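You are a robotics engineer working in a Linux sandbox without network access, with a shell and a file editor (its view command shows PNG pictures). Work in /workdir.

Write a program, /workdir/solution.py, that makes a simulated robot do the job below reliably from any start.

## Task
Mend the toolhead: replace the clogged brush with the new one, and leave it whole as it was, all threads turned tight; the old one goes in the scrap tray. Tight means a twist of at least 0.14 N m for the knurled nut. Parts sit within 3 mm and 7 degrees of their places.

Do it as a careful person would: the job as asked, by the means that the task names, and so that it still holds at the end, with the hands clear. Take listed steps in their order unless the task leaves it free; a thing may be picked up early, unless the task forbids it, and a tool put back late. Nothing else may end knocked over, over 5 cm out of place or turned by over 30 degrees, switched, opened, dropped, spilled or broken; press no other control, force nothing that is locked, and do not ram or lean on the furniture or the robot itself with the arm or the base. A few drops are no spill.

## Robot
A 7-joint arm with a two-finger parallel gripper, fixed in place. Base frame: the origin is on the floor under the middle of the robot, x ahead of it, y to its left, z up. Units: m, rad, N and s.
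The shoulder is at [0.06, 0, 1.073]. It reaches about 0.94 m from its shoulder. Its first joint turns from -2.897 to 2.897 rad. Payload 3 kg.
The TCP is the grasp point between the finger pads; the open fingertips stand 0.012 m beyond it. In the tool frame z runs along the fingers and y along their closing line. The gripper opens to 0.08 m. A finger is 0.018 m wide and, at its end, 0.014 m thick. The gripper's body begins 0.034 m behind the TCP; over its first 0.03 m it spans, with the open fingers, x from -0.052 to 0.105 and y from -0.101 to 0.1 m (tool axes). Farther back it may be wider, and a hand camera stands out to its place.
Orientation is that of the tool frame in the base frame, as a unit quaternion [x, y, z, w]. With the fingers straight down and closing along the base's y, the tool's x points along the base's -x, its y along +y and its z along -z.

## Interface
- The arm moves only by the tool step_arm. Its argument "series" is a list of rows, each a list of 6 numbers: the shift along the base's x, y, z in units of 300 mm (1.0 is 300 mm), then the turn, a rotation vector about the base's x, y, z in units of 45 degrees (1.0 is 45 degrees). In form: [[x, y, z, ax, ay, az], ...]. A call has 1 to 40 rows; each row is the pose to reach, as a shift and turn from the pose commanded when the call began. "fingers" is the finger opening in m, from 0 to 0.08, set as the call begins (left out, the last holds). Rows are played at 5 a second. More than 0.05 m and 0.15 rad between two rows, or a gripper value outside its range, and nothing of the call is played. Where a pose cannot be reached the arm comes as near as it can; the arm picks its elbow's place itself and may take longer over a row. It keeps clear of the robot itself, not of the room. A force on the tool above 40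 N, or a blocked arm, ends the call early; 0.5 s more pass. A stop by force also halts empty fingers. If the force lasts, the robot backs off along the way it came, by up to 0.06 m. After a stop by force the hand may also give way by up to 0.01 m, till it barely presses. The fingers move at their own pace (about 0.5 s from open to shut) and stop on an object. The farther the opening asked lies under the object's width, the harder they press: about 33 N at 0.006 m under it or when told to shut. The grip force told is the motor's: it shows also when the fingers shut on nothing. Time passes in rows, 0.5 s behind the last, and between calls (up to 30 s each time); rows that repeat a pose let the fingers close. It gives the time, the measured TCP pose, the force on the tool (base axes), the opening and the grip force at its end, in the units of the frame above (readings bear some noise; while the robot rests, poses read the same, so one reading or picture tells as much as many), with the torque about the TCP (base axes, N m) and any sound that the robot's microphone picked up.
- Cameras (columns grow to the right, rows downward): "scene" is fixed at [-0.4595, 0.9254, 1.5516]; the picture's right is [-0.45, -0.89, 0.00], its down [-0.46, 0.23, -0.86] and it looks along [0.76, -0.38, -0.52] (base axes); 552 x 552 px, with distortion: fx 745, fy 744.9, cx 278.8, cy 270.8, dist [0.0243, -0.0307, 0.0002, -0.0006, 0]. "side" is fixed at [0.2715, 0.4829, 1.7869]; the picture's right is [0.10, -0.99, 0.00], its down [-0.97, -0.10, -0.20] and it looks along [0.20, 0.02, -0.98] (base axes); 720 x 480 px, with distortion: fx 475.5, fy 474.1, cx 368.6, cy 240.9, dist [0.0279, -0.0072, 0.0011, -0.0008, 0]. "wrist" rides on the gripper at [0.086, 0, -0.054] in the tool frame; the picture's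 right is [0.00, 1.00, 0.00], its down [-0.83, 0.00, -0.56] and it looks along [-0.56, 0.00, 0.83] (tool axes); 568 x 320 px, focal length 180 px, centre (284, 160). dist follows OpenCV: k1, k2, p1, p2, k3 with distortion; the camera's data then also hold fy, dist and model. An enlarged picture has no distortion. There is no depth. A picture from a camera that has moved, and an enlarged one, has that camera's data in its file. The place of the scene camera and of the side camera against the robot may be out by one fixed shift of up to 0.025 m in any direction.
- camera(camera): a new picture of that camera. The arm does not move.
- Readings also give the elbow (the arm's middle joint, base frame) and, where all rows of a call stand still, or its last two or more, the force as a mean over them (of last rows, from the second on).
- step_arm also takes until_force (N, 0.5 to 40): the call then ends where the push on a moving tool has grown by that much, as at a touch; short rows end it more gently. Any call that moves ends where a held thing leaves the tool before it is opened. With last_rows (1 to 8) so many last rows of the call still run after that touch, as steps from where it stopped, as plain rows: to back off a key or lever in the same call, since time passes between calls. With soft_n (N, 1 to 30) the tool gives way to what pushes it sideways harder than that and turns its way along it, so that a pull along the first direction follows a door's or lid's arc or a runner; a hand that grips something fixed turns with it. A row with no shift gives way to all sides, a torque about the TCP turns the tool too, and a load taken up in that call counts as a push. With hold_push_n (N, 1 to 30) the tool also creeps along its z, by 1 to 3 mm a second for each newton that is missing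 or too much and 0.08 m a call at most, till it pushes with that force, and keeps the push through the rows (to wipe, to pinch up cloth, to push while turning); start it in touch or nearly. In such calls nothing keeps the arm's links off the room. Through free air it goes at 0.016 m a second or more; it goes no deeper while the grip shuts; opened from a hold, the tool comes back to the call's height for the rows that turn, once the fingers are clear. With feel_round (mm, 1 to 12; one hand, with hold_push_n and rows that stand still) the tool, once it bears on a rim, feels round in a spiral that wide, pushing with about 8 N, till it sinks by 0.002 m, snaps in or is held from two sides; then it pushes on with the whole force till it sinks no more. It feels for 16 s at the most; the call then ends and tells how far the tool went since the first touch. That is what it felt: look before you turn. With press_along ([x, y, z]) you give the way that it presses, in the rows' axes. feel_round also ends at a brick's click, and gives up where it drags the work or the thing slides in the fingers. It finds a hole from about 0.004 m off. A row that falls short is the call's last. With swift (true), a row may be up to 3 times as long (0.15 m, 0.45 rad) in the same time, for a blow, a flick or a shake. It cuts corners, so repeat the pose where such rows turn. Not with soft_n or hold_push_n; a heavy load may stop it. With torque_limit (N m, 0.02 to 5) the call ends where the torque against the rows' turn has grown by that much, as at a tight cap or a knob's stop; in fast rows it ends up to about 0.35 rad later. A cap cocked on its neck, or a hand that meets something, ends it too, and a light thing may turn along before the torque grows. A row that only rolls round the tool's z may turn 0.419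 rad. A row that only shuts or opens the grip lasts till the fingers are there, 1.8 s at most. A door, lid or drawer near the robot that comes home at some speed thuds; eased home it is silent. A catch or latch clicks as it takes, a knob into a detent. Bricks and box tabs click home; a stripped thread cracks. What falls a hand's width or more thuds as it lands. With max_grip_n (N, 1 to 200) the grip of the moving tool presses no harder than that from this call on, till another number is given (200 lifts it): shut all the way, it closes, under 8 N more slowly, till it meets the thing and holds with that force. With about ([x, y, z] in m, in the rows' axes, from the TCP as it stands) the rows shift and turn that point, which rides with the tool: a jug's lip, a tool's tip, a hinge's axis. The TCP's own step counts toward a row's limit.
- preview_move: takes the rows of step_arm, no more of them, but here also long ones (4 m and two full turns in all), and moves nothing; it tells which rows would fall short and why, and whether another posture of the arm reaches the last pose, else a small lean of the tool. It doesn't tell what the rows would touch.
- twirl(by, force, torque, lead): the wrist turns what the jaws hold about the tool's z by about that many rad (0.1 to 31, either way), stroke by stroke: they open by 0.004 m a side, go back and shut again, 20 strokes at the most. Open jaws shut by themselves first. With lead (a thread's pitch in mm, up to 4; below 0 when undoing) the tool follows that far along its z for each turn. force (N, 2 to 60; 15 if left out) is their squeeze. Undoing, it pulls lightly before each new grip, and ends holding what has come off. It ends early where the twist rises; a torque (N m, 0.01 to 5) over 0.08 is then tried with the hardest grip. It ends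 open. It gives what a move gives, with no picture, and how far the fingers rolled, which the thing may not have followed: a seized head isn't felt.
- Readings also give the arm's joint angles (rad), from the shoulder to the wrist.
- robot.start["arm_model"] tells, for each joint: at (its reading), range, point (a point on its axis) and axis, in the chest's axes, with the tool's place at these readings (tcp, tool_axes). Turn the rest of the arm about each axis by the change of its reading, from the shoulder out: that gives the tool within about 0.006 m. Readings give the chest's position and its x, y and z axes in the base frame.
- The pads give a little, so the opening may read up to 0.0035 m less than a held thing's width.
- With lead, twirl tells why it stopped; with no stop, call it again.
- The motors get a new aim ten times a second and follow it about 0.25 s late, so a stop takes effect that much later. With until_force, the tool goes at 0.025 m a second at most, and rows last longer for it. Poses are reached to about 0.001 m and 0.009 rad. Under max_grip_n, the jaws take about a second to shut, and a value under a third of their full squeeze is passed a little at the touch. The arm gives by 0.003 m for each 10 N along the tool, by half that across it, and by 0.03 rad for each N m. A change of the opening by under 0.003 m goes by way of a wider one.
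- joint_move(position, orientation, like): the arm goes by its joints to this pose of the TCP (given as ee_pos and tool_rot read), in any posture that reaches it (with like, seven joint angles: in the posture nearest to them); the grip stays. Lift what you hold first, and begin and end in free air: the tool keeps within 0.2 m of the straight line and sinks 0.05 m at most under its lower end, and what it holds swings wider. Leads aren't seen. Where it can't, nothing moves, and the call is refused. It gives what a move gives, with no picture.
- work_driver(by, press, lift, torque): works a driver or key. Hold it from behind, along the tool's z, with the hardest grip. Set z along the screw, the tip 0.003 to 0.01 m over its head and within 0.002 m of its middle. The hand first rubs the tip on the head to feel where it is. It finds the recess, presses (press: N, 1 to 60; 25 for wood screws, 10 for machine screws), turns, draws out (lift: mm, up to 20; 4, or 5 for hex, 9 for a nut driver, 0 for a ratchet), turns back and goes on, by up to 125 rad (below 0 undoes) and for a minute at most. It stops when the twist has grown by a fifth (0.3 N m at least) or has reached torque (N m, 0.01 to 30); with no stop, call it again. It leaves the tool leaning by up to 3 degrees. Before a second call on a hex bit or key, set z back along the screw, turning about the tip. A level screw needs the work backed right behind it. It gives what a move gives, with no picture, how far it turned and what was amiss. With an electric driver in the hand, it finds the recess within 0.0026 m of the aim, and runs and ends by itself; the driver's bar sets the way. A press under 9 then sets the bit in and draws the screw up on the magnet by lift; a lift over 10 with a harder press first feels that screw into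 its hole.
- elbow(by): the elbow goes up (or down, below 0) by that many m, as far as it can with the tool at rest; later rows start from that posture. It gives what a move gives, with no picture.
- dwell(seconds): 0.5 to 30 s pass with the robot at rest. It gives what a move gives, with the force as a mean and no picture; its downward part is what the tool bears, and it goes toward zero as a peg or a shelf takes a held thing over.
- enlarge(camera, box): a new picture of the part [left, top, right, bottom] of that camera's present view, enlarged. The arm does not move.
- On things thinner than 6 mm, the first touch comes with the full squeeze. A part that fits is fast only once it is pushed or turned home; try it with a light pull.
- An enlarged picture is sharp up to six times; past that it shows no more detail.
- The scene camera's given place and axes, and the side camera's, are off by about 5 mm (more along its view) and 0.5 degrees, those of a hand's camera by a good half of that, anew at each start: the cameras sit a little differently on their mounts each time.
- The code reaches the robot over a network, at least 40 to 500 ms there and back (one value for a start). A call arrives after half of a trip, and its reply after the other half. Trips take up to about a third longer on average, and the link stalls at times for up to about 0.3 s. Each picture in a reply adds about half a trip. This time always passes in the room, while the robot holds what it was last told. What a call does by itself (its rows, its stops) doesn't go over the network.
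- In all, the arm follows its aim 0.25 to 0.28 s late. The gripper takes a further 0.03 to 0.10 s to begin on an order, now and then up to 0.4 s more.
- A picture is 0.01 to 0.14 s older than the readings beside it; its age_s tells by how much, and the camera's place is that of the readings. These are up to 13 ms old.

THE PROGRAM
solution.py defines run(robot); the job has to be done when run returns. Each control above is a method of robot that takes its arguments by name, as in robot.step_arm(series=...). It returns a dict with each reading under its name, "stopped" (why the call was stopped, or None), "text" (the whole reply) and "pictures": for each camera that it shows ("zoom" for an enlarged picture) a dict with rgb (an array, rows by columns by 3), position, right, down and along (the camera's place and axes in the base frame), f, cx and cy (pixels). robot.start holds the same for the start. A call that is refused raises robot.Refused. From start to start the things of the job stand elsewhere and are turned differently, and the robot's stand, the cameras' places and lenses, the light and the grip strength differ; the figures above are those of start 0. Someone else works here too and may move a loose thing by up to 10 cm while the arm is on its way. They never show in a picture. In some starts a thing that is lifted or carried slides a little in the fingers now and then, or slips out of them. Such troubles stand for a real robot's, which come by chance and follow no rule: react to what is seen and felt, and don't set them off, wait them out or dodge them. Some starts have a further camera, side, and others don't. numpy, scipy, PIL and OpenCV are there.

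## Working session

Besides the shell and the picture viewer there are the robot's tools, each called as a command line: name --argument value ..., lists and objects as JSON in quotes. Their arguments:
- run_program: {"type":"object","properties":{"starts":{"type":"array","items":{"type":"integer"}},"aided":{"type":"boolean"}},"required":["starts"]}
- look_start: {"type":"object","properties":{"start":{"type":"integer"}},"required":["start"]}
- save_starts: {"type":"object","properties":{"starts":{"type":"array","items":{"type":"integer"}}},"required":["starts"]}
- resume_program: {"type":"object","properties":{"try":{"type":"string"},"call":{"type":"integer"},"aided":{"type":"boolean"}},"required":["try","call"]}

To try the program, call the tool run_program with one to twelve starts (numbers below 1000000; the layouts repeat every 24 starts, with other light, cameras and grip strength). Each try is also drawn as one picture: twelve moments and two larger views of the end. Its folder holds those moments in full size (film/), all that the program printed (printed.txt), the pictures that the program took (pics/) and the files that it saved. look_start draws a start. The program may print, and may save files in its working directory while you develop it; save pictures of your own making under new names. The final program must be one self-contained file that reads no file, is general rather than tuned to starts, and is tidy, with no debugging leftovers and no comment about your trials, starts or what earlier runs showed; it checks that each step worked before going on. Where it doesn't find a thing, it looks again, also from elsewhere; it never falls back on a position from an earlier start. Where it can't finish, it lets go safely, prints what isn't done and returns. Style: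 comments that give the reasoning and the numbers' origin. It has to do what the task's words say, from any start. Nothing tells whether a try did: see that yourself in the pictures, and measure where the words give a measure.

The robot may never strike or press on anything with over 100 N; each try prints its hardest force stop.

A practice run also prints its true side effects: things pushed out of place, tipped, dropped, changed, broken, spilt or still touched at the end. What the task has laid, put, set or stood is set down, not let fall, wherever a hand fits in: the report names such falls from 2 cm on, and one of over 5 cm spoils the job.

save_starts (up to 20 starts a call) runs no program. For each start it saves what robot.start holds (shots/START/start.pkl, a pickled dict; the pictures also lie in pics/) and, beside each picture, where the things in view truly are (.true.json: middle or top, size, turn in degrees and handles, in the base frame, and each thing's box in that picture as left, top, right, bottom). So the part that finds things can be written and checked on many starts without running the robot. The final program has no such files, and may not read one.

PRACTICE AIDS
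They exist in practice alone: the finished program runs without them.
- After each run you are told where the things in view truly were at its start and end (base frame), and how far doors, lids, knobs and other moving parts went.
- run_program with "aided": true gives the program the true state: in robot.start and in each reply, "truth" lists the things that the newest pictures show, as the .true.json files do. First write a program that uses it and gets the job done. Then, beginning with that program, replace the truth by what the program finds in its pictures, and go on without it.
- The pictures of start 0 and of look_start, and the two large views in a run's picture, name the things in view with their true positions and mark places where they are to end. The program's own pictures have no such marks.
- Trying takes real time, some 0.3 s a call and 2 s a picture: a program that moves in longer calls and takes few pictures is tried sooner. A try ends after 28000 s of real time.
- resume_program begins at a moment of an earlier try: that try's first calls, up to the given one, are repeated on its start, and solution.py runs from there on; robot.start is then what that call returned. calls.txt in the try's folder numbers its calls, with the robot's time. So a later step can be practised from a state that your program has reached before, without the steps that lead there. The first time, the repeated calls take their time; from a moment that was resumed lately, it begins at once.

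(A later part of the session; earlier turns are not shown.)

```bash
cd /workdir && cat src/job.py
```

```text
# ---------------------------------------------------------------------------------------------
# Taking and putting
# ---------------------------------------------------------------------------------------------

PALM = 34 * MM      # behind the TCP


@dataclass
class Grip:
    """How a part is gripped. The heights are the TCP's along the part, in mm, as it stands, lies or is upside down."""
    width: float
    opening: float
    standing: float
    lying: float
    upside_down: float = 0
    tilts: tuple = (0, 0.3, 0.55)       # for a standing part, the best first; they lean toward what is far away


GRIPS = {"cap": Grip(44 * MM, 0.07, 85, 80, 25),
         # Held by its top, so that the palm stays over the brush's tip when the nut is on its thread.
         "nut": Grip(32 * MM, 0.055, 46, 32, 6, (0, 0.3)),
         # An upright hand meets the brush's tip before it gets down to the rings; leaning 50 degrees it holds both.
         "buffer": Grip(21 * MM, 0.04, 12, 6, 0, (0.87,)),
         "sleeve": Grip(21 * MM, 0.04, 12, 6, 0, (0.87,)),
         # Taken with the hand leaning back, it lies nearly level once the hand leans forward.
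         "old brush": Grip(8 * MM, 0.03, 90, 75, tilts=(-0.78, -0.65)),
         # By the shaft above the rings, which ride on its collar.
         "new brush": Grip(7 * MM, 0.03, 99, 75)}


class Handling(Scene):
    def lean(self):
        """The hand's tilt at which the held part is upright."""
        return np.arctan2(self.held.axis[0], -self.held.axis[2])

    def grip_at(self, name, yaw, tilt):
        """The stance that grips a part, the fingertips 1.5 mm or more over what it rests on."""
        pose, grip = self.places[name], GRIPS[name]
        height = grip.lying if is_level(pose) else grip.standing if pose.axis[2] > 0 else grip.upside_down
        if is_level(pose):      # the closing line goes square across it, clear of the rings that it carries
            yaw += wrap(2 * (np.arctan2(pose.axis[1], pose.axis[0]) - yaw)) / 2
            height += 12 * len(self.threaded(name))
        point = pose.out(height * MM * UP)
        lowest = self.floor(point[None])[0, 2] + (1.5 + 12 * np.cos(tilt) + 9 * abs(np.sin(tilt))) * MM
        return stance([*point[:2], max(point[2], lowest)], yaw, tilt)

    def plan_grip(self, name):
        """The best stance to take a part with, such that it can then be put where it belongs."""
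        pose, ignore = self.places[name], self.together(name)
        yaws, tilts = self.yaws(pose.p), GRIPS[name].tilts
        if is_level(pose):
            top = np.arctan2(pose.axis[1], pose.axis[0])
            along = [yaw for yaw in top + np.pi * np.arange(-2, 4) if yaws[0] <= yaw <= yaws[-1]]
            # Leaning 45 degrees toward its top, the hand stands it up by leaning as far back.
            cost, s = self.best([self.grip_at(name, yaw, 0.8) for yaw in along
                                 if np.cos(yaw - top) > 0 or name in RINGS], ignore)
            if cost < 4 and name != "old brush":
                return s
            # Else it is taken from above, and laid down again in a better place.
            return self.best([self.grip_at(name, yaw, tilt) for yaw in along for tilt in (0, 0.3, -0.3, 0.5)], ignore)[1]
        if pose.axis[2] < 0 and name not in RINGS:
            tilts = (-0.6,)       # to be laid on its side first
        elif name in RINGS and not any(name in self.threaded(brush) for brush in BRUSHES):
            tilts = (0.7, 0.3, 0)      # more would bring the hand's body down on the table
        options = []
        for tilt in tilts:
            cost, s = self.best([self.grip_at(name, yaw, tilt) for yaw in yaws], ignore)
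            if not self.on_head(name):
                point = self.seat(name).out(GRIPS[name].standing * MM * UP)
                cost += self.best([stance(point, yaw, tilt) for yaw in self.yaws(point)], self.together("dock"))[0]
            options.append((cost + 4 * abs(tilt - tilts[0]), s))
        return min(options, key=lambda option: option[0])[1]

    def descend(self, goal, opening):
        """Comes down to a stance with the fingers that far open."""
        arm = self.arm
        arm.fingers(opening)
        arm.settle(at_height(goal, arm.pose.p[2]))
        if arm.slide(goal, stride=0.02) and arm.pose.p[2] - goal[2] > 4 * MM:
            raise Trouble("the hand met something on its way down")
        arm.settle(at_height(goal, max(goal[2], arm.pose.p[2] - MM)))

    def shut(self, name):
        """Shuts the fingers on a part, and checks its width; the pads give by up to 3.5 mm."""
        arm = self.arm
        arm.fingers(0.0)
        if not -4 * MM < arm.opening - GRIPS[name].width < 3 * MM:
            self.lose(name)
            raise Trouble(f"the fingers missed the {name}")
        # The pads centre it between them and square it to their closing line.
        self.held = arm.pose.inverse() * self.places[name]
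        if name in RINGS and self.held.axis[2] > 0:      # a ring is the same either way up
            self.held = flipped(RING, self.held)
        self.held = Pose(self.held.p * [1, 0, 1], tool_at(stance([0, 0, 0], 0, self.lean())).R.T)
        self.hold(self.riders(name))

    def hold(self, parts):
        """Notes that these parts are in the fingers."""
        self.arm.gripped, self.load = self.arm.opening, parts
        for part in parts:
            del self.places[part]

    def grip(self, name):
        """Goes to a part and shuts the fingers on it."""
        goal = self.approach(lambda: self.plan_grip(name))
        self.require(name)
        self.descend(self.grip_at(name, *goal[3:]), GRIPS[name].opening)
        self.shut(name)

    def comes_free(self, twist=0.0):
        """Raises the held part by 6 mm, turning it, and weighs it. If the toolhead came along, it is set back.

        A part weighs under 0.7 N, and the toolhead, which only stands in its dock, over 2 N.
        """
        arm = self.arm
        before = arm.stance
        arm.move(before + [0, 0, 6 * MM, twist, 0], pace=1.5 * MM)
        if arm.load() > -1.3:
            return True
        arm.slide(at_height(arm.stance, before[2]))
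        return False

    def lift(self):
        """Draws the load straight up and aloft, gently, since it has to come off or out of its post."""
        arm = self.arm
        start = arm.stance
        if arm.slide(self.aloft(start), force=6, stride=0.025):
            name = self.name
            arm.slide(start)
            self.let_go(arm.pose * self.held)
            raise Trouble(f"the {name} is caught")

    def take(self, name):
        self.grip(name)
        self.lift()

    def note(self, pose):
        """Notes that the load is out of the fingers, in that pose."""
        for part, height in self.load.items():
            self.places[part] = pose * Pose(height * UP)
        self.load = {}

    def open(self, pose):
        self.arm.fingers(GRIPS[self.name].opening)
        self.note(pose)

    def let_go(self, pose):
        self.open(pose)
        self.arm.move(self.aloft(self.arm.stance), pace=0.015)

    def leave(self, pose, within=6 * MM):
        """Lets go, and looks whether the parts are where they were put. If not, they will be searched for."""
        arm, name, load = self.arm, self.name, self.load
        self.let_go(pose)
        if abs(arm.stance[4]) > 0.4:
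            self.travel(self.lookout(middle_of(SHAPES[name], pose), 0.8))
        if self.measure(name, within):
            return
        # A light part can cling to a finger and come up with it. Then the fingers shut on it again.
        arm.fingers(0.0)
        if arm.opening > GRIPS[name].width / 2:
            self.hold(load)
            raise Trouble(f"the {name} clung to a finger")
        arm.fingers(GRIPS[name].opening)
        self.lose(*load)
        raise Trouble(f"the {name} is not where it was put")

    def upright(self, foot, yaw):
        """The stance that stands the held part upright with its foot there."""
        return stance(foot - tool_at(stance([0, 0, 0], yaw, self.lean())).R @ self.held.p, yaw, self.lean())

    def plan_upright(self, foot, ignore):
        return self.best([self.upright(foot, yaw) for yaw in self.yaws(foot)], ignore)[1]

    def lower(self, foot, mouth, slack=4 * MM, tip=None):
        """Lowers the held part till it rests with its foot at that point, or no more than slack over it.

        It is lined up over the height mouth. tip is the height of a brush's tip that the palm must not meet.
        """
        arm, yaw = self.arm, self.arm.stance[3]

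        def aim(offset=np.zeros(3)):
            self.measure_held()
            return self.upright(foot + offset, yaw)

        goal = aim()
        arm.settle(at_height(goal, arm.pose.p[2]))
        over = goal[2] + mouth - foot[2] + 0.012
        if arm.pose.p[2] > over + 0.02:
            if arm.slide(at_height(goal, over), stride=0.06):
                raise Trouble(f"the {self.name} met something on its way down")
            goal = aim()
        # Where it catches on a rim, it is raised a little and tried 1.8 mm to each side.
        for side in range(5):
            arm.settle(at_height(goal, arm.pose.p[2]))
            bottom = max(goal[2] - 12 * MM, goal[2] + self.table.z + 2 * MM - arm.hull(goal)[:, 2].min())
            if tip and abs(goal[4]) < 0.75:
                bottom = max(bottom, tip + 2 * MM - PALM / np.cos(goal[4]))
            arm.slide(at_height(goal, bottom))
            rest = arm.pose.p[2] - goal[2]
            if rest < -10.5 * MM:
                raise Trouble(f"the {self.name} finds nothing to rest on")
            if rest < max(slack, bottom - goal[2] + 2 * MM):
                return
            if self.name == "cap" and abs(foot[2] + rest - self.brush_tip()) < 5 * MM:
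                self.held = flipped(CAP, self.held)
                raise Trouble("the cap stops on the brush's tip, so its closed end is down")
            arm.slide(at_height(arm.stance, arm.pose.p[2] + 4 * MM), force=6)
            goal = aim(1.8 * MM * heading(yaw + side * np.pi / 2))
        raise Trouble(f"the {self.name} does not go down")

    def park(self):
        """Stands the held part on the table."""
        goal = self.approach(lambda: self.plan_upright(self.parking(), ()))
        foot = self.floor((tool_at(goal) * self.held).p[None])[0]
        self.lower(foot, foot[2], slack=8 * MM)
        self.leave(Pose(foot), 14 * MM)

    def lay(self, place, allowed, into=()):
        """Lays the held part on its side at the floor point that place gives, its top in an allowed direction.

        into names the thing that it is laid in, if any.
        """
        arm, name = self.arm, self.name
        self.measure_held()

        def laid(yaw):
            # A brush is let down foot first, 10 degrees off level, which keeps the hand over the tray's rim.
            tilt = self.lean() - np.sign(self.lean()) * (1.4 if name in BRUSHES else np.pi / 2)
            part = tool_at(stance([0, 0, 0], yaw, tilt)) * self.held
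            lowest = np.vstack(rims(self.shape_of(self.load), part))[:, 2].min()
            s = stance(spot - [*middle_of(SHAPES[name], part)[:2], lowest], yaw, tilt)
            s[2] += max(spot[2] + 2 * MM - arm.hull(s)[:, 2].min(), 0)
            return s, np.arctan2(part.axis[1], part.axis[0])

        def planner():
            nonlocal spot
            spot = place()
            return self.best([s for s, top in map(laid, self.yaws(spot)) if allowed(top, spot)], into)[1]

        spot = None
        yaw = self.approach(planner)[3]
        for thing in into:
            self.require(thing, 8 * MM)
            spot = place()
        self.measure_held()
        goal, top = laid(yaw)
        arm.settle(at_height(goal, arm.pose.p[2]))
        if not arm.slide(at_height(goal, goal[2] + 0.025), stride=0.06):
            arm.slide(at_height(goal, goal[2] - 3 * MM), force=2.5)
        if arm.pose.p[2] - goal[2] > 0.012:
            raise Trouble(f"the {name} does not get down")
        self.leave(lying(name, top).moved(spot), 12 * MM)

    def lay_handy(self):
        """Lays the held part on the table with its top toward the robot's left, where a leaning hand reaches well."""
        self.lay(self.parking, lambda top, spot: np.cos(top - self.arm.bearing(spot) - 2.2) > 0.85)

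    def recover(self, trouble):
        """Gets the hand clear after a trouble. What it still carries, it keeps."""
        arm = self.arm
        if self.goal is not None and not isinstance(trouble, Slipped):
            self.shunned.append(self.goal)
        if self.load and isinstance(trouble, Slipped):
            self.lose(*self.load)
            arm.gripped, width = None, arm.gripped
            arm.load()
            arm.gripped = width
        if self.load and (not arm.gripped or arm.empty()):
            self.lose(*self.load)
            self.open(arm.pose * self.held)
        elif not self.load:
            arm.fingers(min(arm.opening + 0.015, 0.08))
        if "cap" in self.places or self.load:
            top = self.aloft(arm.stance)
            if arm.pose.p[2] < top[2]:
                arm.slide(top, force=8, stride=0.03)


# ---------------------------------------------------------------------------------------------
# The job
# ---------------------------------------------------------------------------------------------

class Job(Handling):
    def __init__(self, robot):
        super().__init__(robot)
        self.camera = robot.start["pictures"]["scene"]
        self.ready = False      # the table is mapped and the camera calibrated
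        self.laid = False       # the old brush was set down in the tray, and did not just fall in
        self.tight = False      # the nut
        self.fast = False       # the cap
        self.checked = False    # the last look

    def look_round(self):
        self.survey(self.camera)
        self.measure_toolhead()
        self.ready = True

    def cap_off(self):
        self.grip("cap")
        # A straight pull would lift the whole toolhead; a small twist pops the cap, and it must rise meanwhile,
        # or it snaps on again. The first twist is toward the middle of the wrist's range.
        way = np.sign(self.yaws(self.arm.pose.p).mean() - self.arm.stance[3])
        if not any(self.comes_free(way * twist) for twist in (0.25, 0.5, -0.5)):
            self.let_go(self.seat("cap"))
            raise Trouble("the cap does not come off")
        self.lift()

    def nut_stance(self, yaw):
        """Upright over the nut, the palm 3 mm clear of the brush's tip; the fingertips then hold its top 5 mm."""
        return stance([*self.places["dock"].p[:2], self.brush_tip() - PALM + 3 * MM], yaw, 0)

    def down_to_nut(self, yaw):
        self.approach(lambda: self.nut_stance(yaw))
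        self.require("nut")
        self.descend(self.nut_stance(yaw), 0.05)

    def nut_off(self):
        """Undoes the nut in strokes over the wrist's whole range; its 22 rad take five.

        The toolhead hangs on it meanwhile, square in its dock, and sinks away as the thread ends.
        So the nut is never let go half off, where it would fall back askew and bind.
        """
        arm, yaws = self.arm, self.yaws(self.places["dock"].p)
        self.down_to_nut(yaws[1])
        for stroke in range(1, 9):
            self.shut("nut")
            if self.comes_free(yaws[-2] - yaws[1]):
                return self.lift()
            self.open(self.seat("nut").moved(THREAD * min(stroke / 5, 1) * UP))
            arm.move(self.nut_stance(yaws[1]))
            arm.settle(self.nut_stance(yaws[1]))
        raise Trouble("the nut does not come off")

    def rings_on(self):
        """Threads the held rings on the new brush, wherever that stands."""
        height = RING_SEATS[len(self.threaded("new brush"))]

        def foot():
            return self.places["new brush"].out(height * UP)

        self.approach(lambda: self.plan_upright(foot(), self.together("new brush")))
        self.require("new brush")
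        tip = self.places["new brush"].p[2] + BRUSH_LENGTH
        self.lower(foot(), tip, slack=8 * MM, tip=tip)
        self.leave(Pose(foot()))

    def into_tray(self):
        def along_tray(top, _):
            return abs(np.sin(top - self.places["tray"].yaw)) < 0.55

        try:
            self.lay(lambda: self.places["tray"].out(FLOORS["tray"] * UP), along_tray, ("tray",))
        finally:
            self.laid = not self.load

    def mount(self, rise=0.0):
        """Lowers the held part onto or into the toolhead, till it rests that high over its seat. Gives that pose."""
        name = self.name
        self.approach(lambda: self.plan_upright(self.seat(name).p, self.together("dock")))
        self.measure("dock")
        pose = self.seat(name).moved(rise * UP)
        if name == "new brush":
            self.lower(pose.p, self.table.z + top_of(DOCK), slack=6 * MM)
        else:
            self.lower(pose.p, self.brush_tip(), tip=self.brush_tip() if name == "nut" else None)
        return pose

    def brush_in(self):
        self.leave(self.mount())

    def nut_on(self):
        self.leave(self.mount(THREAD))

    def tighten(self):
        """Turns the nut down to 0.23 N m: well over the 0.14 asked for, and under the 0.3 at which the pads slip."""
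        arm = self.arm
        self.down_to_nut(arm.bearing(self.places["dock"].p) + 0.8)
        for _ in range(6):
            stopped = arm.call("twirl", by=7.5, force=20, torque=0.23, lead=1.5)["stopped"] or ""
            if stopped:
                break
            arm.settle(self.nut_stance(arm.stance[3]))
        arm.fingers(0.055)
        arm.move(self.aloft(arm.stance), pace=0.015)
        if not self.identify("nut", self.seat("nut"), self.two_views("nut", self.seat("nut"))):
            self.lose("nut")
            raise Trouble("the nut is not on the toolhead")
        # A nut that binds askew gives the twist too, but stands high.
        if self.places["nut"].p[2] - self.seat("nut").p[2] > THREAD / 2:
            self.nut_off()
            raise Trouble("the nut did not run down its thread")
        if "rose to the torque" not in stopped:
            raise Trouble("the nut is not tight yet")
        self.tight = True

    def cap_on(self):
        pose = self.mount()
        # Held aslant it would swing under the push, so it is then gripped anew.
        if abs(self.lean()) > 0.6:
            self.leave(pose)
        self.press_cap()

    def press_cap(self):
        """Pushes the cap home, no harder than it needs, and tries it with a light pull."""
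        arm = self.arm
        if not self.load:
            self.grip("cap")
        for force in (14, 22, 32):
            rows = [[0, 0, -k * MM, 0, 0, 0] for k in range(2, 27, 2)]
            if not arm.play(rows, until_force=force):
                arm.play(-np.array(rows))
            if not self.comes_free():
                self.leave(self.seat("cap"))
                self.fast = True
                return
            arm.slide(at_height(arm.stance, arm.pose.p[2] - 0.012))
        raise Trouble("the cap does not hold")

    def last_look(self):
        """Someone may have moved the tray or the brush in it meanwhile."""
        self.travel(self.lookout(self.places["tray"].p, 0.0))
        self.glance(self.arm.view())
        self.require("tray", 8 * MM)
        self.require("old brush", 12 * MM)
        self.checked = True

    def scrapped(self):
        pose = self.places.get("old brush")
        return self.laid and pose is not None and self.over("tray", pose.out(np.outer([0, BRUSH_LENGTH], UP))).all()

    def missing(self):
        """The parts that the toolhead still lacks, in the order in which they go on."""
        brush = self.on_head("new brush")
        rings = self.threaded("new brush") if brush else []
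        there = {"new brush": brush, "buffer": rings[:1] == RINGS[:1], "sleeve": rings == RINGS,
                 "nut": self.tight, "cap": self.fast}
        return [name for name in there if not there[name]]

    def where_to(self):
        """The step that puts the held part where it has to go now."""
        name = self.name
        if name == "old brush":
            return self.into_tray
        if abs(self.lean()) > 1.05:
            return self.lay_handy
        if name == "new brush":
            return self.brush_in
        if name in RINGS and name not in self.lost:
            rings = self.threaded("new brush") + list(self.load)
            if rings == RINGS[:len(rings)] and not is_level(self.places["new brush"]):
                return self.rings_on
        elif name == self.missing()[0] and name not in self.lost:
            return self.nut_on if name == "nut" else self.cap_on
        return self.park

    def next_step(self):
        """The step that the state of things calls for, so the work goes on from wherever a trouble left it."""
        if not self.ready:
            return self.look_round
        if self.lost and self.name not in self.lost:
            return partial(self.find, next(name for name in SHAPES if name in self.lost))
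        if self.load:
            return self.where_to()
        part = next(iter(self.missing()), None)
        if part not in (None, "cap") and self.on_head("cap"):
            return self.cap_off
        if part not in (None, "cap", "nut") and self.on_head("nut"):
            return self.nut_off
        # The rings go straight from the old brush onto the new one, and ride on that into the toolhead.
        for brush in BRUSHES:
            rings = self.threaded(brush)
            if rings and (brush == "old brush" or rings != RINGS[:len(rings)]):
                return partial(self.take, "buffer" if "sleeve" in self.riders("buffer") else rings[-1])
        if not self.scrapped():
            return partial(self.take, "old brush")
        if part is None:
            return None if self.checked else self.last_look
        if part in ("nut", "cap") and self.on_head(part):
            return self.tighten if part == "nut" else self.press_cap
        return partial(self.take, part)

    def work(self):
        """Does step after step. A whole job has 17; the rest is for second tries."""
        troubles = 0
        for _ in range(70):
            step, self.goal = self.next_step(), None
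            if step is None:
                return
            try:
                step()
            except Trouble as trouble:
                print("Trouble:", trouble)
                troubles += 1
                if troubles > 14:
                    break
                with suppress(Trouble):
                    self.recover(trouble)
        raise Hopeless("too many tries")

    def withdraw(self):
        """Sets down what the hand still holds, on a bare spot or else where it is, and gets clear."""
        arm = self.arm
        with suppress(Trouble):
            if self.load:
                (self.park if abs(self.lean()) < 1.05 else self.lay_handy)()
        with suppress(Trouble):
            if self.load:
                arm.slide(at_height(arm.stance, self.table.z), stride=0.02)
                self.let_go(arm.pose * self.held)
        with suppress(Trouble):
            arm.slide(at_height(arm.stance, arm.pose.p[2] + 0.04), force=8, stride=0.04)

    def undone(self):
        if not self.ready:
            return ["all of the job"]
        return ([] if self.scrapped() else ["the old brush is not in the tray"]) + [
            f"the {name} is not fitted" for name in self.missing()]


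def run(robot):
    job = Job(robot)
    try:
        job.work()
    except Hopeless as reason:
        print("Stopping:", reason)
    job.withdraw()
    undone = job.undone()
    print("Not done: " + "; ".join(undone) if undone else "The toolhead is mended, and the old brush is in the tray.")
```

```bash
cd /workdir && cat src/hooks.py && cat show.sh sub.py dev.py && cat /tmp/m1.py; ls runs | tail -5; nproc
```

```text
# ======================= DEV HOOKS =======================
import pickle, time, traceback, sys, os
np.set_printoptions(precision=4, suppress=True, linewidth=220)
LOG = []; SHEET = []; TRUTH = {}; LAST = {}; STATE = {'step': None, 'count': {}}
NAMES = {'cap':'storage cap','nut':'knurled nut','old brush':'clogged brush','new brush':'new brush','block':'brush block','tray':'scrap tray','dock':'toolhead body','buffer':'rubber buffer','sleeve':'brass sleeve'}
class Spy:
    def __init__(s, robot): s._r = robot; s.start = robot.start; s.Refused = robot.Refused; s.n = 0; s.t = 0; s.drop = None
    def __getattr__(s, name):
        f = getattr(s._r, name)
        def g(**k):
            r = f(**k); s.n += 1; s.t = r.get('t', s.t)
            for t in r.get('truth') or []:
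                if 'centre' in t or t['name'] not in TRUTH or 'centre' not in TRUTH[t['name']]: TRUTH[t['name']] = t
            st = r.get('stopped'); extra = {q: r[q] for q in r if q in ('heard', 'fingers rolled', 'strokes') or q.startswith('out of')}
            if st or extra or name in ('twirl', 'dwell'):
                print('   #%d %s p=%s w=%.4f/%s F=%s' % (s.n, name, r.get('ee_pos'), r.get('grip_width', 0), r.get('grip_force'), r.get('mean force', r.get('ft_force'))), (st or '').replace('the force on the tool changed by as much as was asked', 'TOUCH').split('; the commanded')[0][:150], extra or '')
            if s.drop and name == 'step_arm' and s.drop(r):
                s.drop = None; print('   #%d INJECTED DROP at' % s.n, r['ee_pos'])
                s._r.step_arm(series=[[0] * 6] * 3, fingers=min(r['grip_width'] + .012, .08)); s.n += 1
                r = s._r.step_arm(series=[[0] * 6] * 3, fingers=0); s.n += 1; r['stopped'] = 'the held thing left the tool'
            return r
        return g
_vinit = View.__init__
def _vi(s, picture, opening, error):
    _vinit(s, picture, opening, error); s.src = ({k: picture[k] for k in ('rgb', 'position', 'right', 'down', 'along', 'f', 'cx', 'cy')}, opening); s.no = SPY.n
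View.__init__ = _vi
def _draw(view, shape, pose, tag, others=()):
    im = np.clip(view.rgb, 0, 255).astype('u1').copy()
    if pose is not None:
        for p in outline(view, shape, pose, others)[2]: cv2.circle(im, tuple(np.round(p * 16).astype(int)), 8, (255, 255, 0), -1, cv2.LINE_AA, 4)
    cv2.putText(im, '%d %s' % (view.no, tag), (3, 16), 0, .55, (255, 255, 255), 1, cv2.LINE_AA); SHEET.append(im)
def _terr(name, pose):
    t = TRUTH.get(NAMES[name])
    if not t or 'centre' not in t: return ''
    mid = {'dock': .043}.get(name, top_of(SHAPES[name]) / 2)
    return 'err %s tilt %.0f/%s' % (((pose.out([0, 0, mid]) - t['centre']) * 1e3).round(1), np.degrees(np.arccos(np.clip(pose.axis[2], -1, 1))), t.get('tilt'))
_fh, _rc = fit_held, ring_colour
def fit_held(view, shape, held):
    r = _fh(view, shape, held); LAST['held'] = (view, shape, held, r); return r
def ring_colour(*a):
    r = _rc(*a); LAST.setdefault('rc', []).append(r); return r
def _pk(o):
    if isinstance(o, View): return ('view', o.src[0], o.src[1], o.camera.p, o.camera.R, o.no)
    if isinstance(o, Pose): return ('pose', o.p, o.R)
    if isinstance(o, Piece): return ('piece', o.__dict__)
    if isinstance(o, (list, tuple)): return [_pk(x) for x in o]
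    if isinstance(o, dict): return {k: _pk(v) for k, v in o.items()}
    return o
def _wrap(cls, name, after):
    f = getattr(cls, name)
    def g(s, *a, **k):
        r = f(s, *a, **k); after(s, r, *a, **k); return r
    g.__name__ = name; setattr(cls, name, g)
_accept = Scene.accept
def accept(s, parts, views, P, sup):
    name = next(iter(parts)); old = s.places[name]; LAST['rc'] = []; others = s.in_hand() + s.bodies(parts)
    r = _accept(s, parts, views, P, sup)
    print('  #%d %s %s %s sup %.2f %s d=%s' % (SPY.n, 'measure' if len(views) == 1 else 'locate', name, 'ok' if r else 'NO', sup, np.round(LAST['rc'], 2) if LAST['rc'] else '', ((P.p - old.p) * 1e3).round(1)), _terr(name, P))
    for v in views: _draw(v, s.shape_of(parts), P, '%s %.2f' % (name, sup), others)
    LOG.append(('measure', name, _pk((views, old, P, sup, others, parts)), dict(TRUTH))); return r
Scene.accept = accept
def _a_held(s, r):
    view, shape, held, (P, sup) = LAST['held']
    sw = lambda h: np.arctan2(h.axis[0], -h.axis[2])
    print('  #%d held %s sup %.2f dfoot=%s swing %.3f side %.3f' % (SPY.n, s.name, sup, ((P.p - held.p) * 1e3).round(1), sw(P) - sw(held), P.axis[1]), _terr(s.name, view.tool * P))
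    _draw(view, shape, view.tool * P, 'held %s %.2f' % (s.name, sup)); LOG.append(('held', s.name, _pk(LAST['held']), dict(TRUTH)))
_view = Arm.view
def _v(s, points=None):
    v = _view(s, points); LAST['view'] = v; return v
Arm.view = _v
def _a_glance(s, r, view):
    errs = {n: _terr(n, p) for n, p in s.places.items() if n in ('block', 'tray', 'cap', 'nut')}
    off = {n: e for n, e in errs.items() if e and np.abs(np.array(e[5:e.index(']')].split(), float)[:2]).max() > 5}
    if r or off: print('  #%d glance moved=%s' % (SPY.n, r), off)
    LOG.append(('glance', None, _pk((view, s.places, s.in_hand())), dict(TRUTH)))
def _a_floor(s, r, name, views, around, radius, grain):
    print('  #%d on_floor %s r=%.3f' % (SPY.n, name, radius), [(middle_of(SHAPES[name], p).round(3).tolist(), _terr(name, p)) for p in r[:4]])
    for v in views[-2:]: _draw(v, SHAPES[name], r[0] if r else None, 'floor ' + name)
    LOG.append(('floor', name, _pk((views, s.places, s.lost, around, radius, grain)), dict(TRUTH)))
def _a_posts(s, r, name, views):
    print('  #%d on_posts %s' % (SPY.n, name), [(middle_of(SHAPES[name], p).round(3).tolist(), _terr(name, p)) for p in r[:4]])
    LOG.append(('posts', name, _pk((views, s.places, s.lost)), dict(TRUTH)))
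def _a_approach(s, r, *a): print('  #%d at %s yaw %.0f (rel %.0f) tilt %.0f slack %.3f' % (SPY.n, r[:3], np.degrees(r[3]), np.degrees(r[3] - s.arm.bearing(r)), np.degrees(r[4]), s.arm.slack(r)))
def _a_lower(s, r, foot, *a, **k): print('  #%d lowered %s off' % (SPY.n, s.name), (((s.arm.pose * s.held).p - foot) * 1e3).round(1))
def _a_shut(s, r, name, *a): print('  #%d shut %s w %.4f' % (SPY.n, list(s.load), s.arm.opening), s.held.p)
def _a_head(s, r): print('  error', (s.arm.error * 1e3).round(1), {n: (p.p.round(4), _terr(n, p)) for n, p in s.places.items() if n in ('dock', 'tray', 'block', 'new brush')}); LOG.append(('table', None, _pk((s.table.views, s.table.z, s.arm.shoulder, s.places)), dict(TRUTH)))
_best = Scene.best
def best(s, stances, ignore):
    r = _best(s, stances, ignore)
    if r[1] is not None and r[0] > 1: print('     best cost %.1f' % r[0], r[1])
    return r
Scene.best = best
for _n, _f in (('measure_held', _a_held), ('glance', _a_glance), ('on_floor', _a_floor), ('on_posts', _a_posts), ('approach', _a_approach), ('lower', _a_lower), ('shut', _a_shut), ('measure_toolhead', _a_head)): _wrap(Job, _n, _f)
_next = Job.next_step
def next_step(s):
    step = _next(s)
    label = 'end' if step is None else step.func.__name__ + ' ' + step.args[0] if isinstance(step, partial) else step.__name__ + (' ' + s.name if s.load and step.__name__ in ('park', 'lay_handy') else '')
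    print('== %s call %d t %.0f real %.0f cpu %.0f' % (label, SPY.n, SPY.t, time.time() - T0, time.process_time()), 'lost %s' % s.lost if s.lost else '')
    STATE['count'][label] = STATE['count'].get(label, 0) + 1; STATE.setdefault('steps', []).append(label)
    SPY.drop = None
    for lab, nth, cond in PLAN:
        if lab == label and nth == STATE['count'][label]: SPY.drop = partial(cond, s, s.arm.pose.p.copy())
    return step
Job.next_step = next_step
def moved(d):       # drop once the hand has gone that far sideways with its load
    return lambda s, p0, r: bool(s.load) and np.hypot(*(np.array(r['ee_pos']) - p0)[:2]) > d
def lifted(d):      # drop once the load is that high over where it was gripped
    def f(s, p0, r):
        if not s.load: return False
        return r['ee_pos'][2] - LAST.setdefault(('z', id(f)), r['ee_pos'][2]) > d
    return f
def at_once(s, p0, r): return bool(s.load)
PLANS = {}
PLAN = []
_run = run
def run(robot):
    global SPY, T0, PLAN
    SPY = Spy(robot); T0 = time.time()
    out = sys.stdout; sys.stdout = open('log.txt', 'w', buffering=1); last = 'END'
    key = int(os.getcwd().split('start')[-1].split('_')[0]); PLAN = PLANS.get(key, [])
    print('key', key, PLAN and [p[:2] for p in PLAN])
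    try: _run(SPY)
    except Exception as e:
        traceback.print_exc(file=sys.stdout); last = 'EXC %r' % e
        try:
            print('FAILED at call', SPY.n); SPY.dwell(seconds=2)
            for c in ('wrist', 'scene'): SPY.camera(camera=c)
        except Exception: pass
    print('truth', {n: (t.get('centre'), t.get('tilt')) for n, t in TRUTH.items()}); print('real', time.time() - T0)
    sys.stdout.close(); sys.stdout = out
    print(last[:200], '|', ' | '.join(l.strip()[:90] for l in open('log.txt') if l.startswith(('Trouble', 'Stopping', 'Not done', 'The toolhead')))[:700])
    pickle.dump(LOG, open('log.pkl', 'wb'))
    if SHEET:
        SHEET.extend([SHEET[0] * 0] * (-len(SHEET) % 4))
        for j in range(0, len(SHEET), 16):
            cv2.imwrite('sheet%d.jpg' % (j // 16), np.vstack([np.hstack(SHEET[i:i + 4]) for i in range(j, min(j + 16, len(SHEET)), 4)])[:, :, ::-1])
for r in "$@"; do echo "=== $r"; grep -v '^  File\|^    \S\|^     *[~^]\|^Trace\|^  error\|^truth' runs/$r/log.txt | cut -c1-220; done
def sub(p, *pairs):
    s=open(p).read()
    for a,b in pairs:
        assert s.count(a)==1,(p,a,s.count(a))
        s=s.replace(a,b)
    open(p,'w').write(s)
import pickle,sys,numpy as np,cv2,json
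sys.path.insert(0,'/workdir/src')
from vision import *
np.set_printoptions(precision=4, suppress=True, linewidth=200)
def data(s): return pickle.load(open(f'/workdir/runs/017_start{s}/data.pkl','rb'))
def loadpic(path):
    j=json.load(open(path[:-4]+'.json')); j['rgb']=cv2.imread(path)[:,:,::-1].copy(); return j
def draw(view,items,k=2,others=(),crop=None):
    im=cv2.resize(np.clip(view.rgb,0,255).astype('u1'),None,fx=k,fy=k,interpolation=cv2.INTER_CUBIC)
    for n,(shape,pose) in enumerate(items):
        _,_,uv,_,_=outline(view,shape,pose,others)
        for p in uv: cv2.circle(im,tuple(np.round(((p+.5)*k-.5)*16).astype(int)),14,[(255,255,0),(255,0,255),(0,255,0),(0,255,255)][n%4],-1,cv2.LINE_AA,4)
    return im
def sheet(ims,cols,out='/tmp/v/a.png'):
    h=max(i.shape[0] for i in ims); w=max(i.shape[1] for i in ims)
    M=np.zeros((h*((len(ims)+cols-1)//cols),w*cols,3),'u1')
    for n,i in enumerate(ims): M[n//cols*h:n//cols*h+i.shape[0],n%cols*w:n%cols*w+i.shape[1]]=i
    cv2.imwrite(out,M[:,:,::-1])
exec(open('/workdir/src/shapes.py').read())
def unpk(o):
    if isinstance(o,tuple) and o and isinstance(o[0],str):
        if o[0]=='view':
            v=View(o[1],o[2],np.zeros(6)); v.camera=Pose(o[3],o[4]); v.no=o[5]; return v
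        if o[0]=='pose': return Pose(o[1],o[2])
        if o[0]=='piece': p=rod(1,0,1); p.__dict__.update(o[1]); return p
    if isinstance(o,list): return [unpk(x) for x in o]
    if isinstance(o,dict): return {k:unpk(v) for k,v in o.items()}
    return o
def log(run): return pickle.load(open(f'/workdir/runs/{run}/log.pkl','rb'))
import sys,re,glob; sys.path.insert(0,'/workdir')
from dev import *
exec(open('src/arm.py').read()); exec(open('src/scene.py').read())
ims=[]; keep={}
for d in sorted(glob.glob('runs/028_*')):
    e=[x for x in pickle.load(open(d+'/log.pkl','rb')) if x[0]=='table'][0]; keep[d[5:]]=e
    views,z,sh,places=unpk(e[2]); t=Table(views,sh); t.z=z; t.update([(SHAPES[n],p) for n,p in places.items()])
    im=np.zeros(t.bare.shape+(3,),'u1'); im[t.top]=(60,60,60); im[t.bare]=(40,120,120); im[t.to_tall<0]+=np.array((90,0,0),'u1')
    k=2.2; im=cv2.resize(im,None,fx=k,fy=k,interpolation=cv2.INTER_NEAREST)
    px=lambda p: tuple(((np.asarray(p)[:2]-t.corner)/t.CELL*k).astype(int)[::-1].tolist())
    for n,p in places.items():
        for pts in rims(SHAPES[n],p): cv2.polylines(im,[cv2.convexHull(np.array([px(q) for q in pts],'i4'))],True,(255,255,255))
    step=''
    for l in open(d+'/log.txt'):
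        if l.startswith('=='): step=l.split(' call')[0][3:]
        m=re.search(r' at \[(.*?)\]',l)
        if m and step.startswith('park'): cv2.circle(im,px(np.array(m[1].split(),float)),9 if 'cap' in step else 7,(255,255,0) if 'cap' in step else (80,80,255),2)
    cv2.circle(im,px(sh),8,(255,0,255),-1)
    im=im[int(215*k):int(470*k),int(190*k):int(460*k)][::-1,::-1].copy(); cv2.putText(im,d[9:],(5,20),0,.6,(255,255,255)); ims.append(im)
pickle.dump(keep,open('tables.pkl','wb'))
sheet(ims,4)
028_start33
028_start34
028_start35
028_start49
028_start50
2
```

```bash
cd /workdir && cp -r src old/src_v2c && mkdir -p /tmp/v && python /tmp/m1.py && echo ok
```

```text
ok
```

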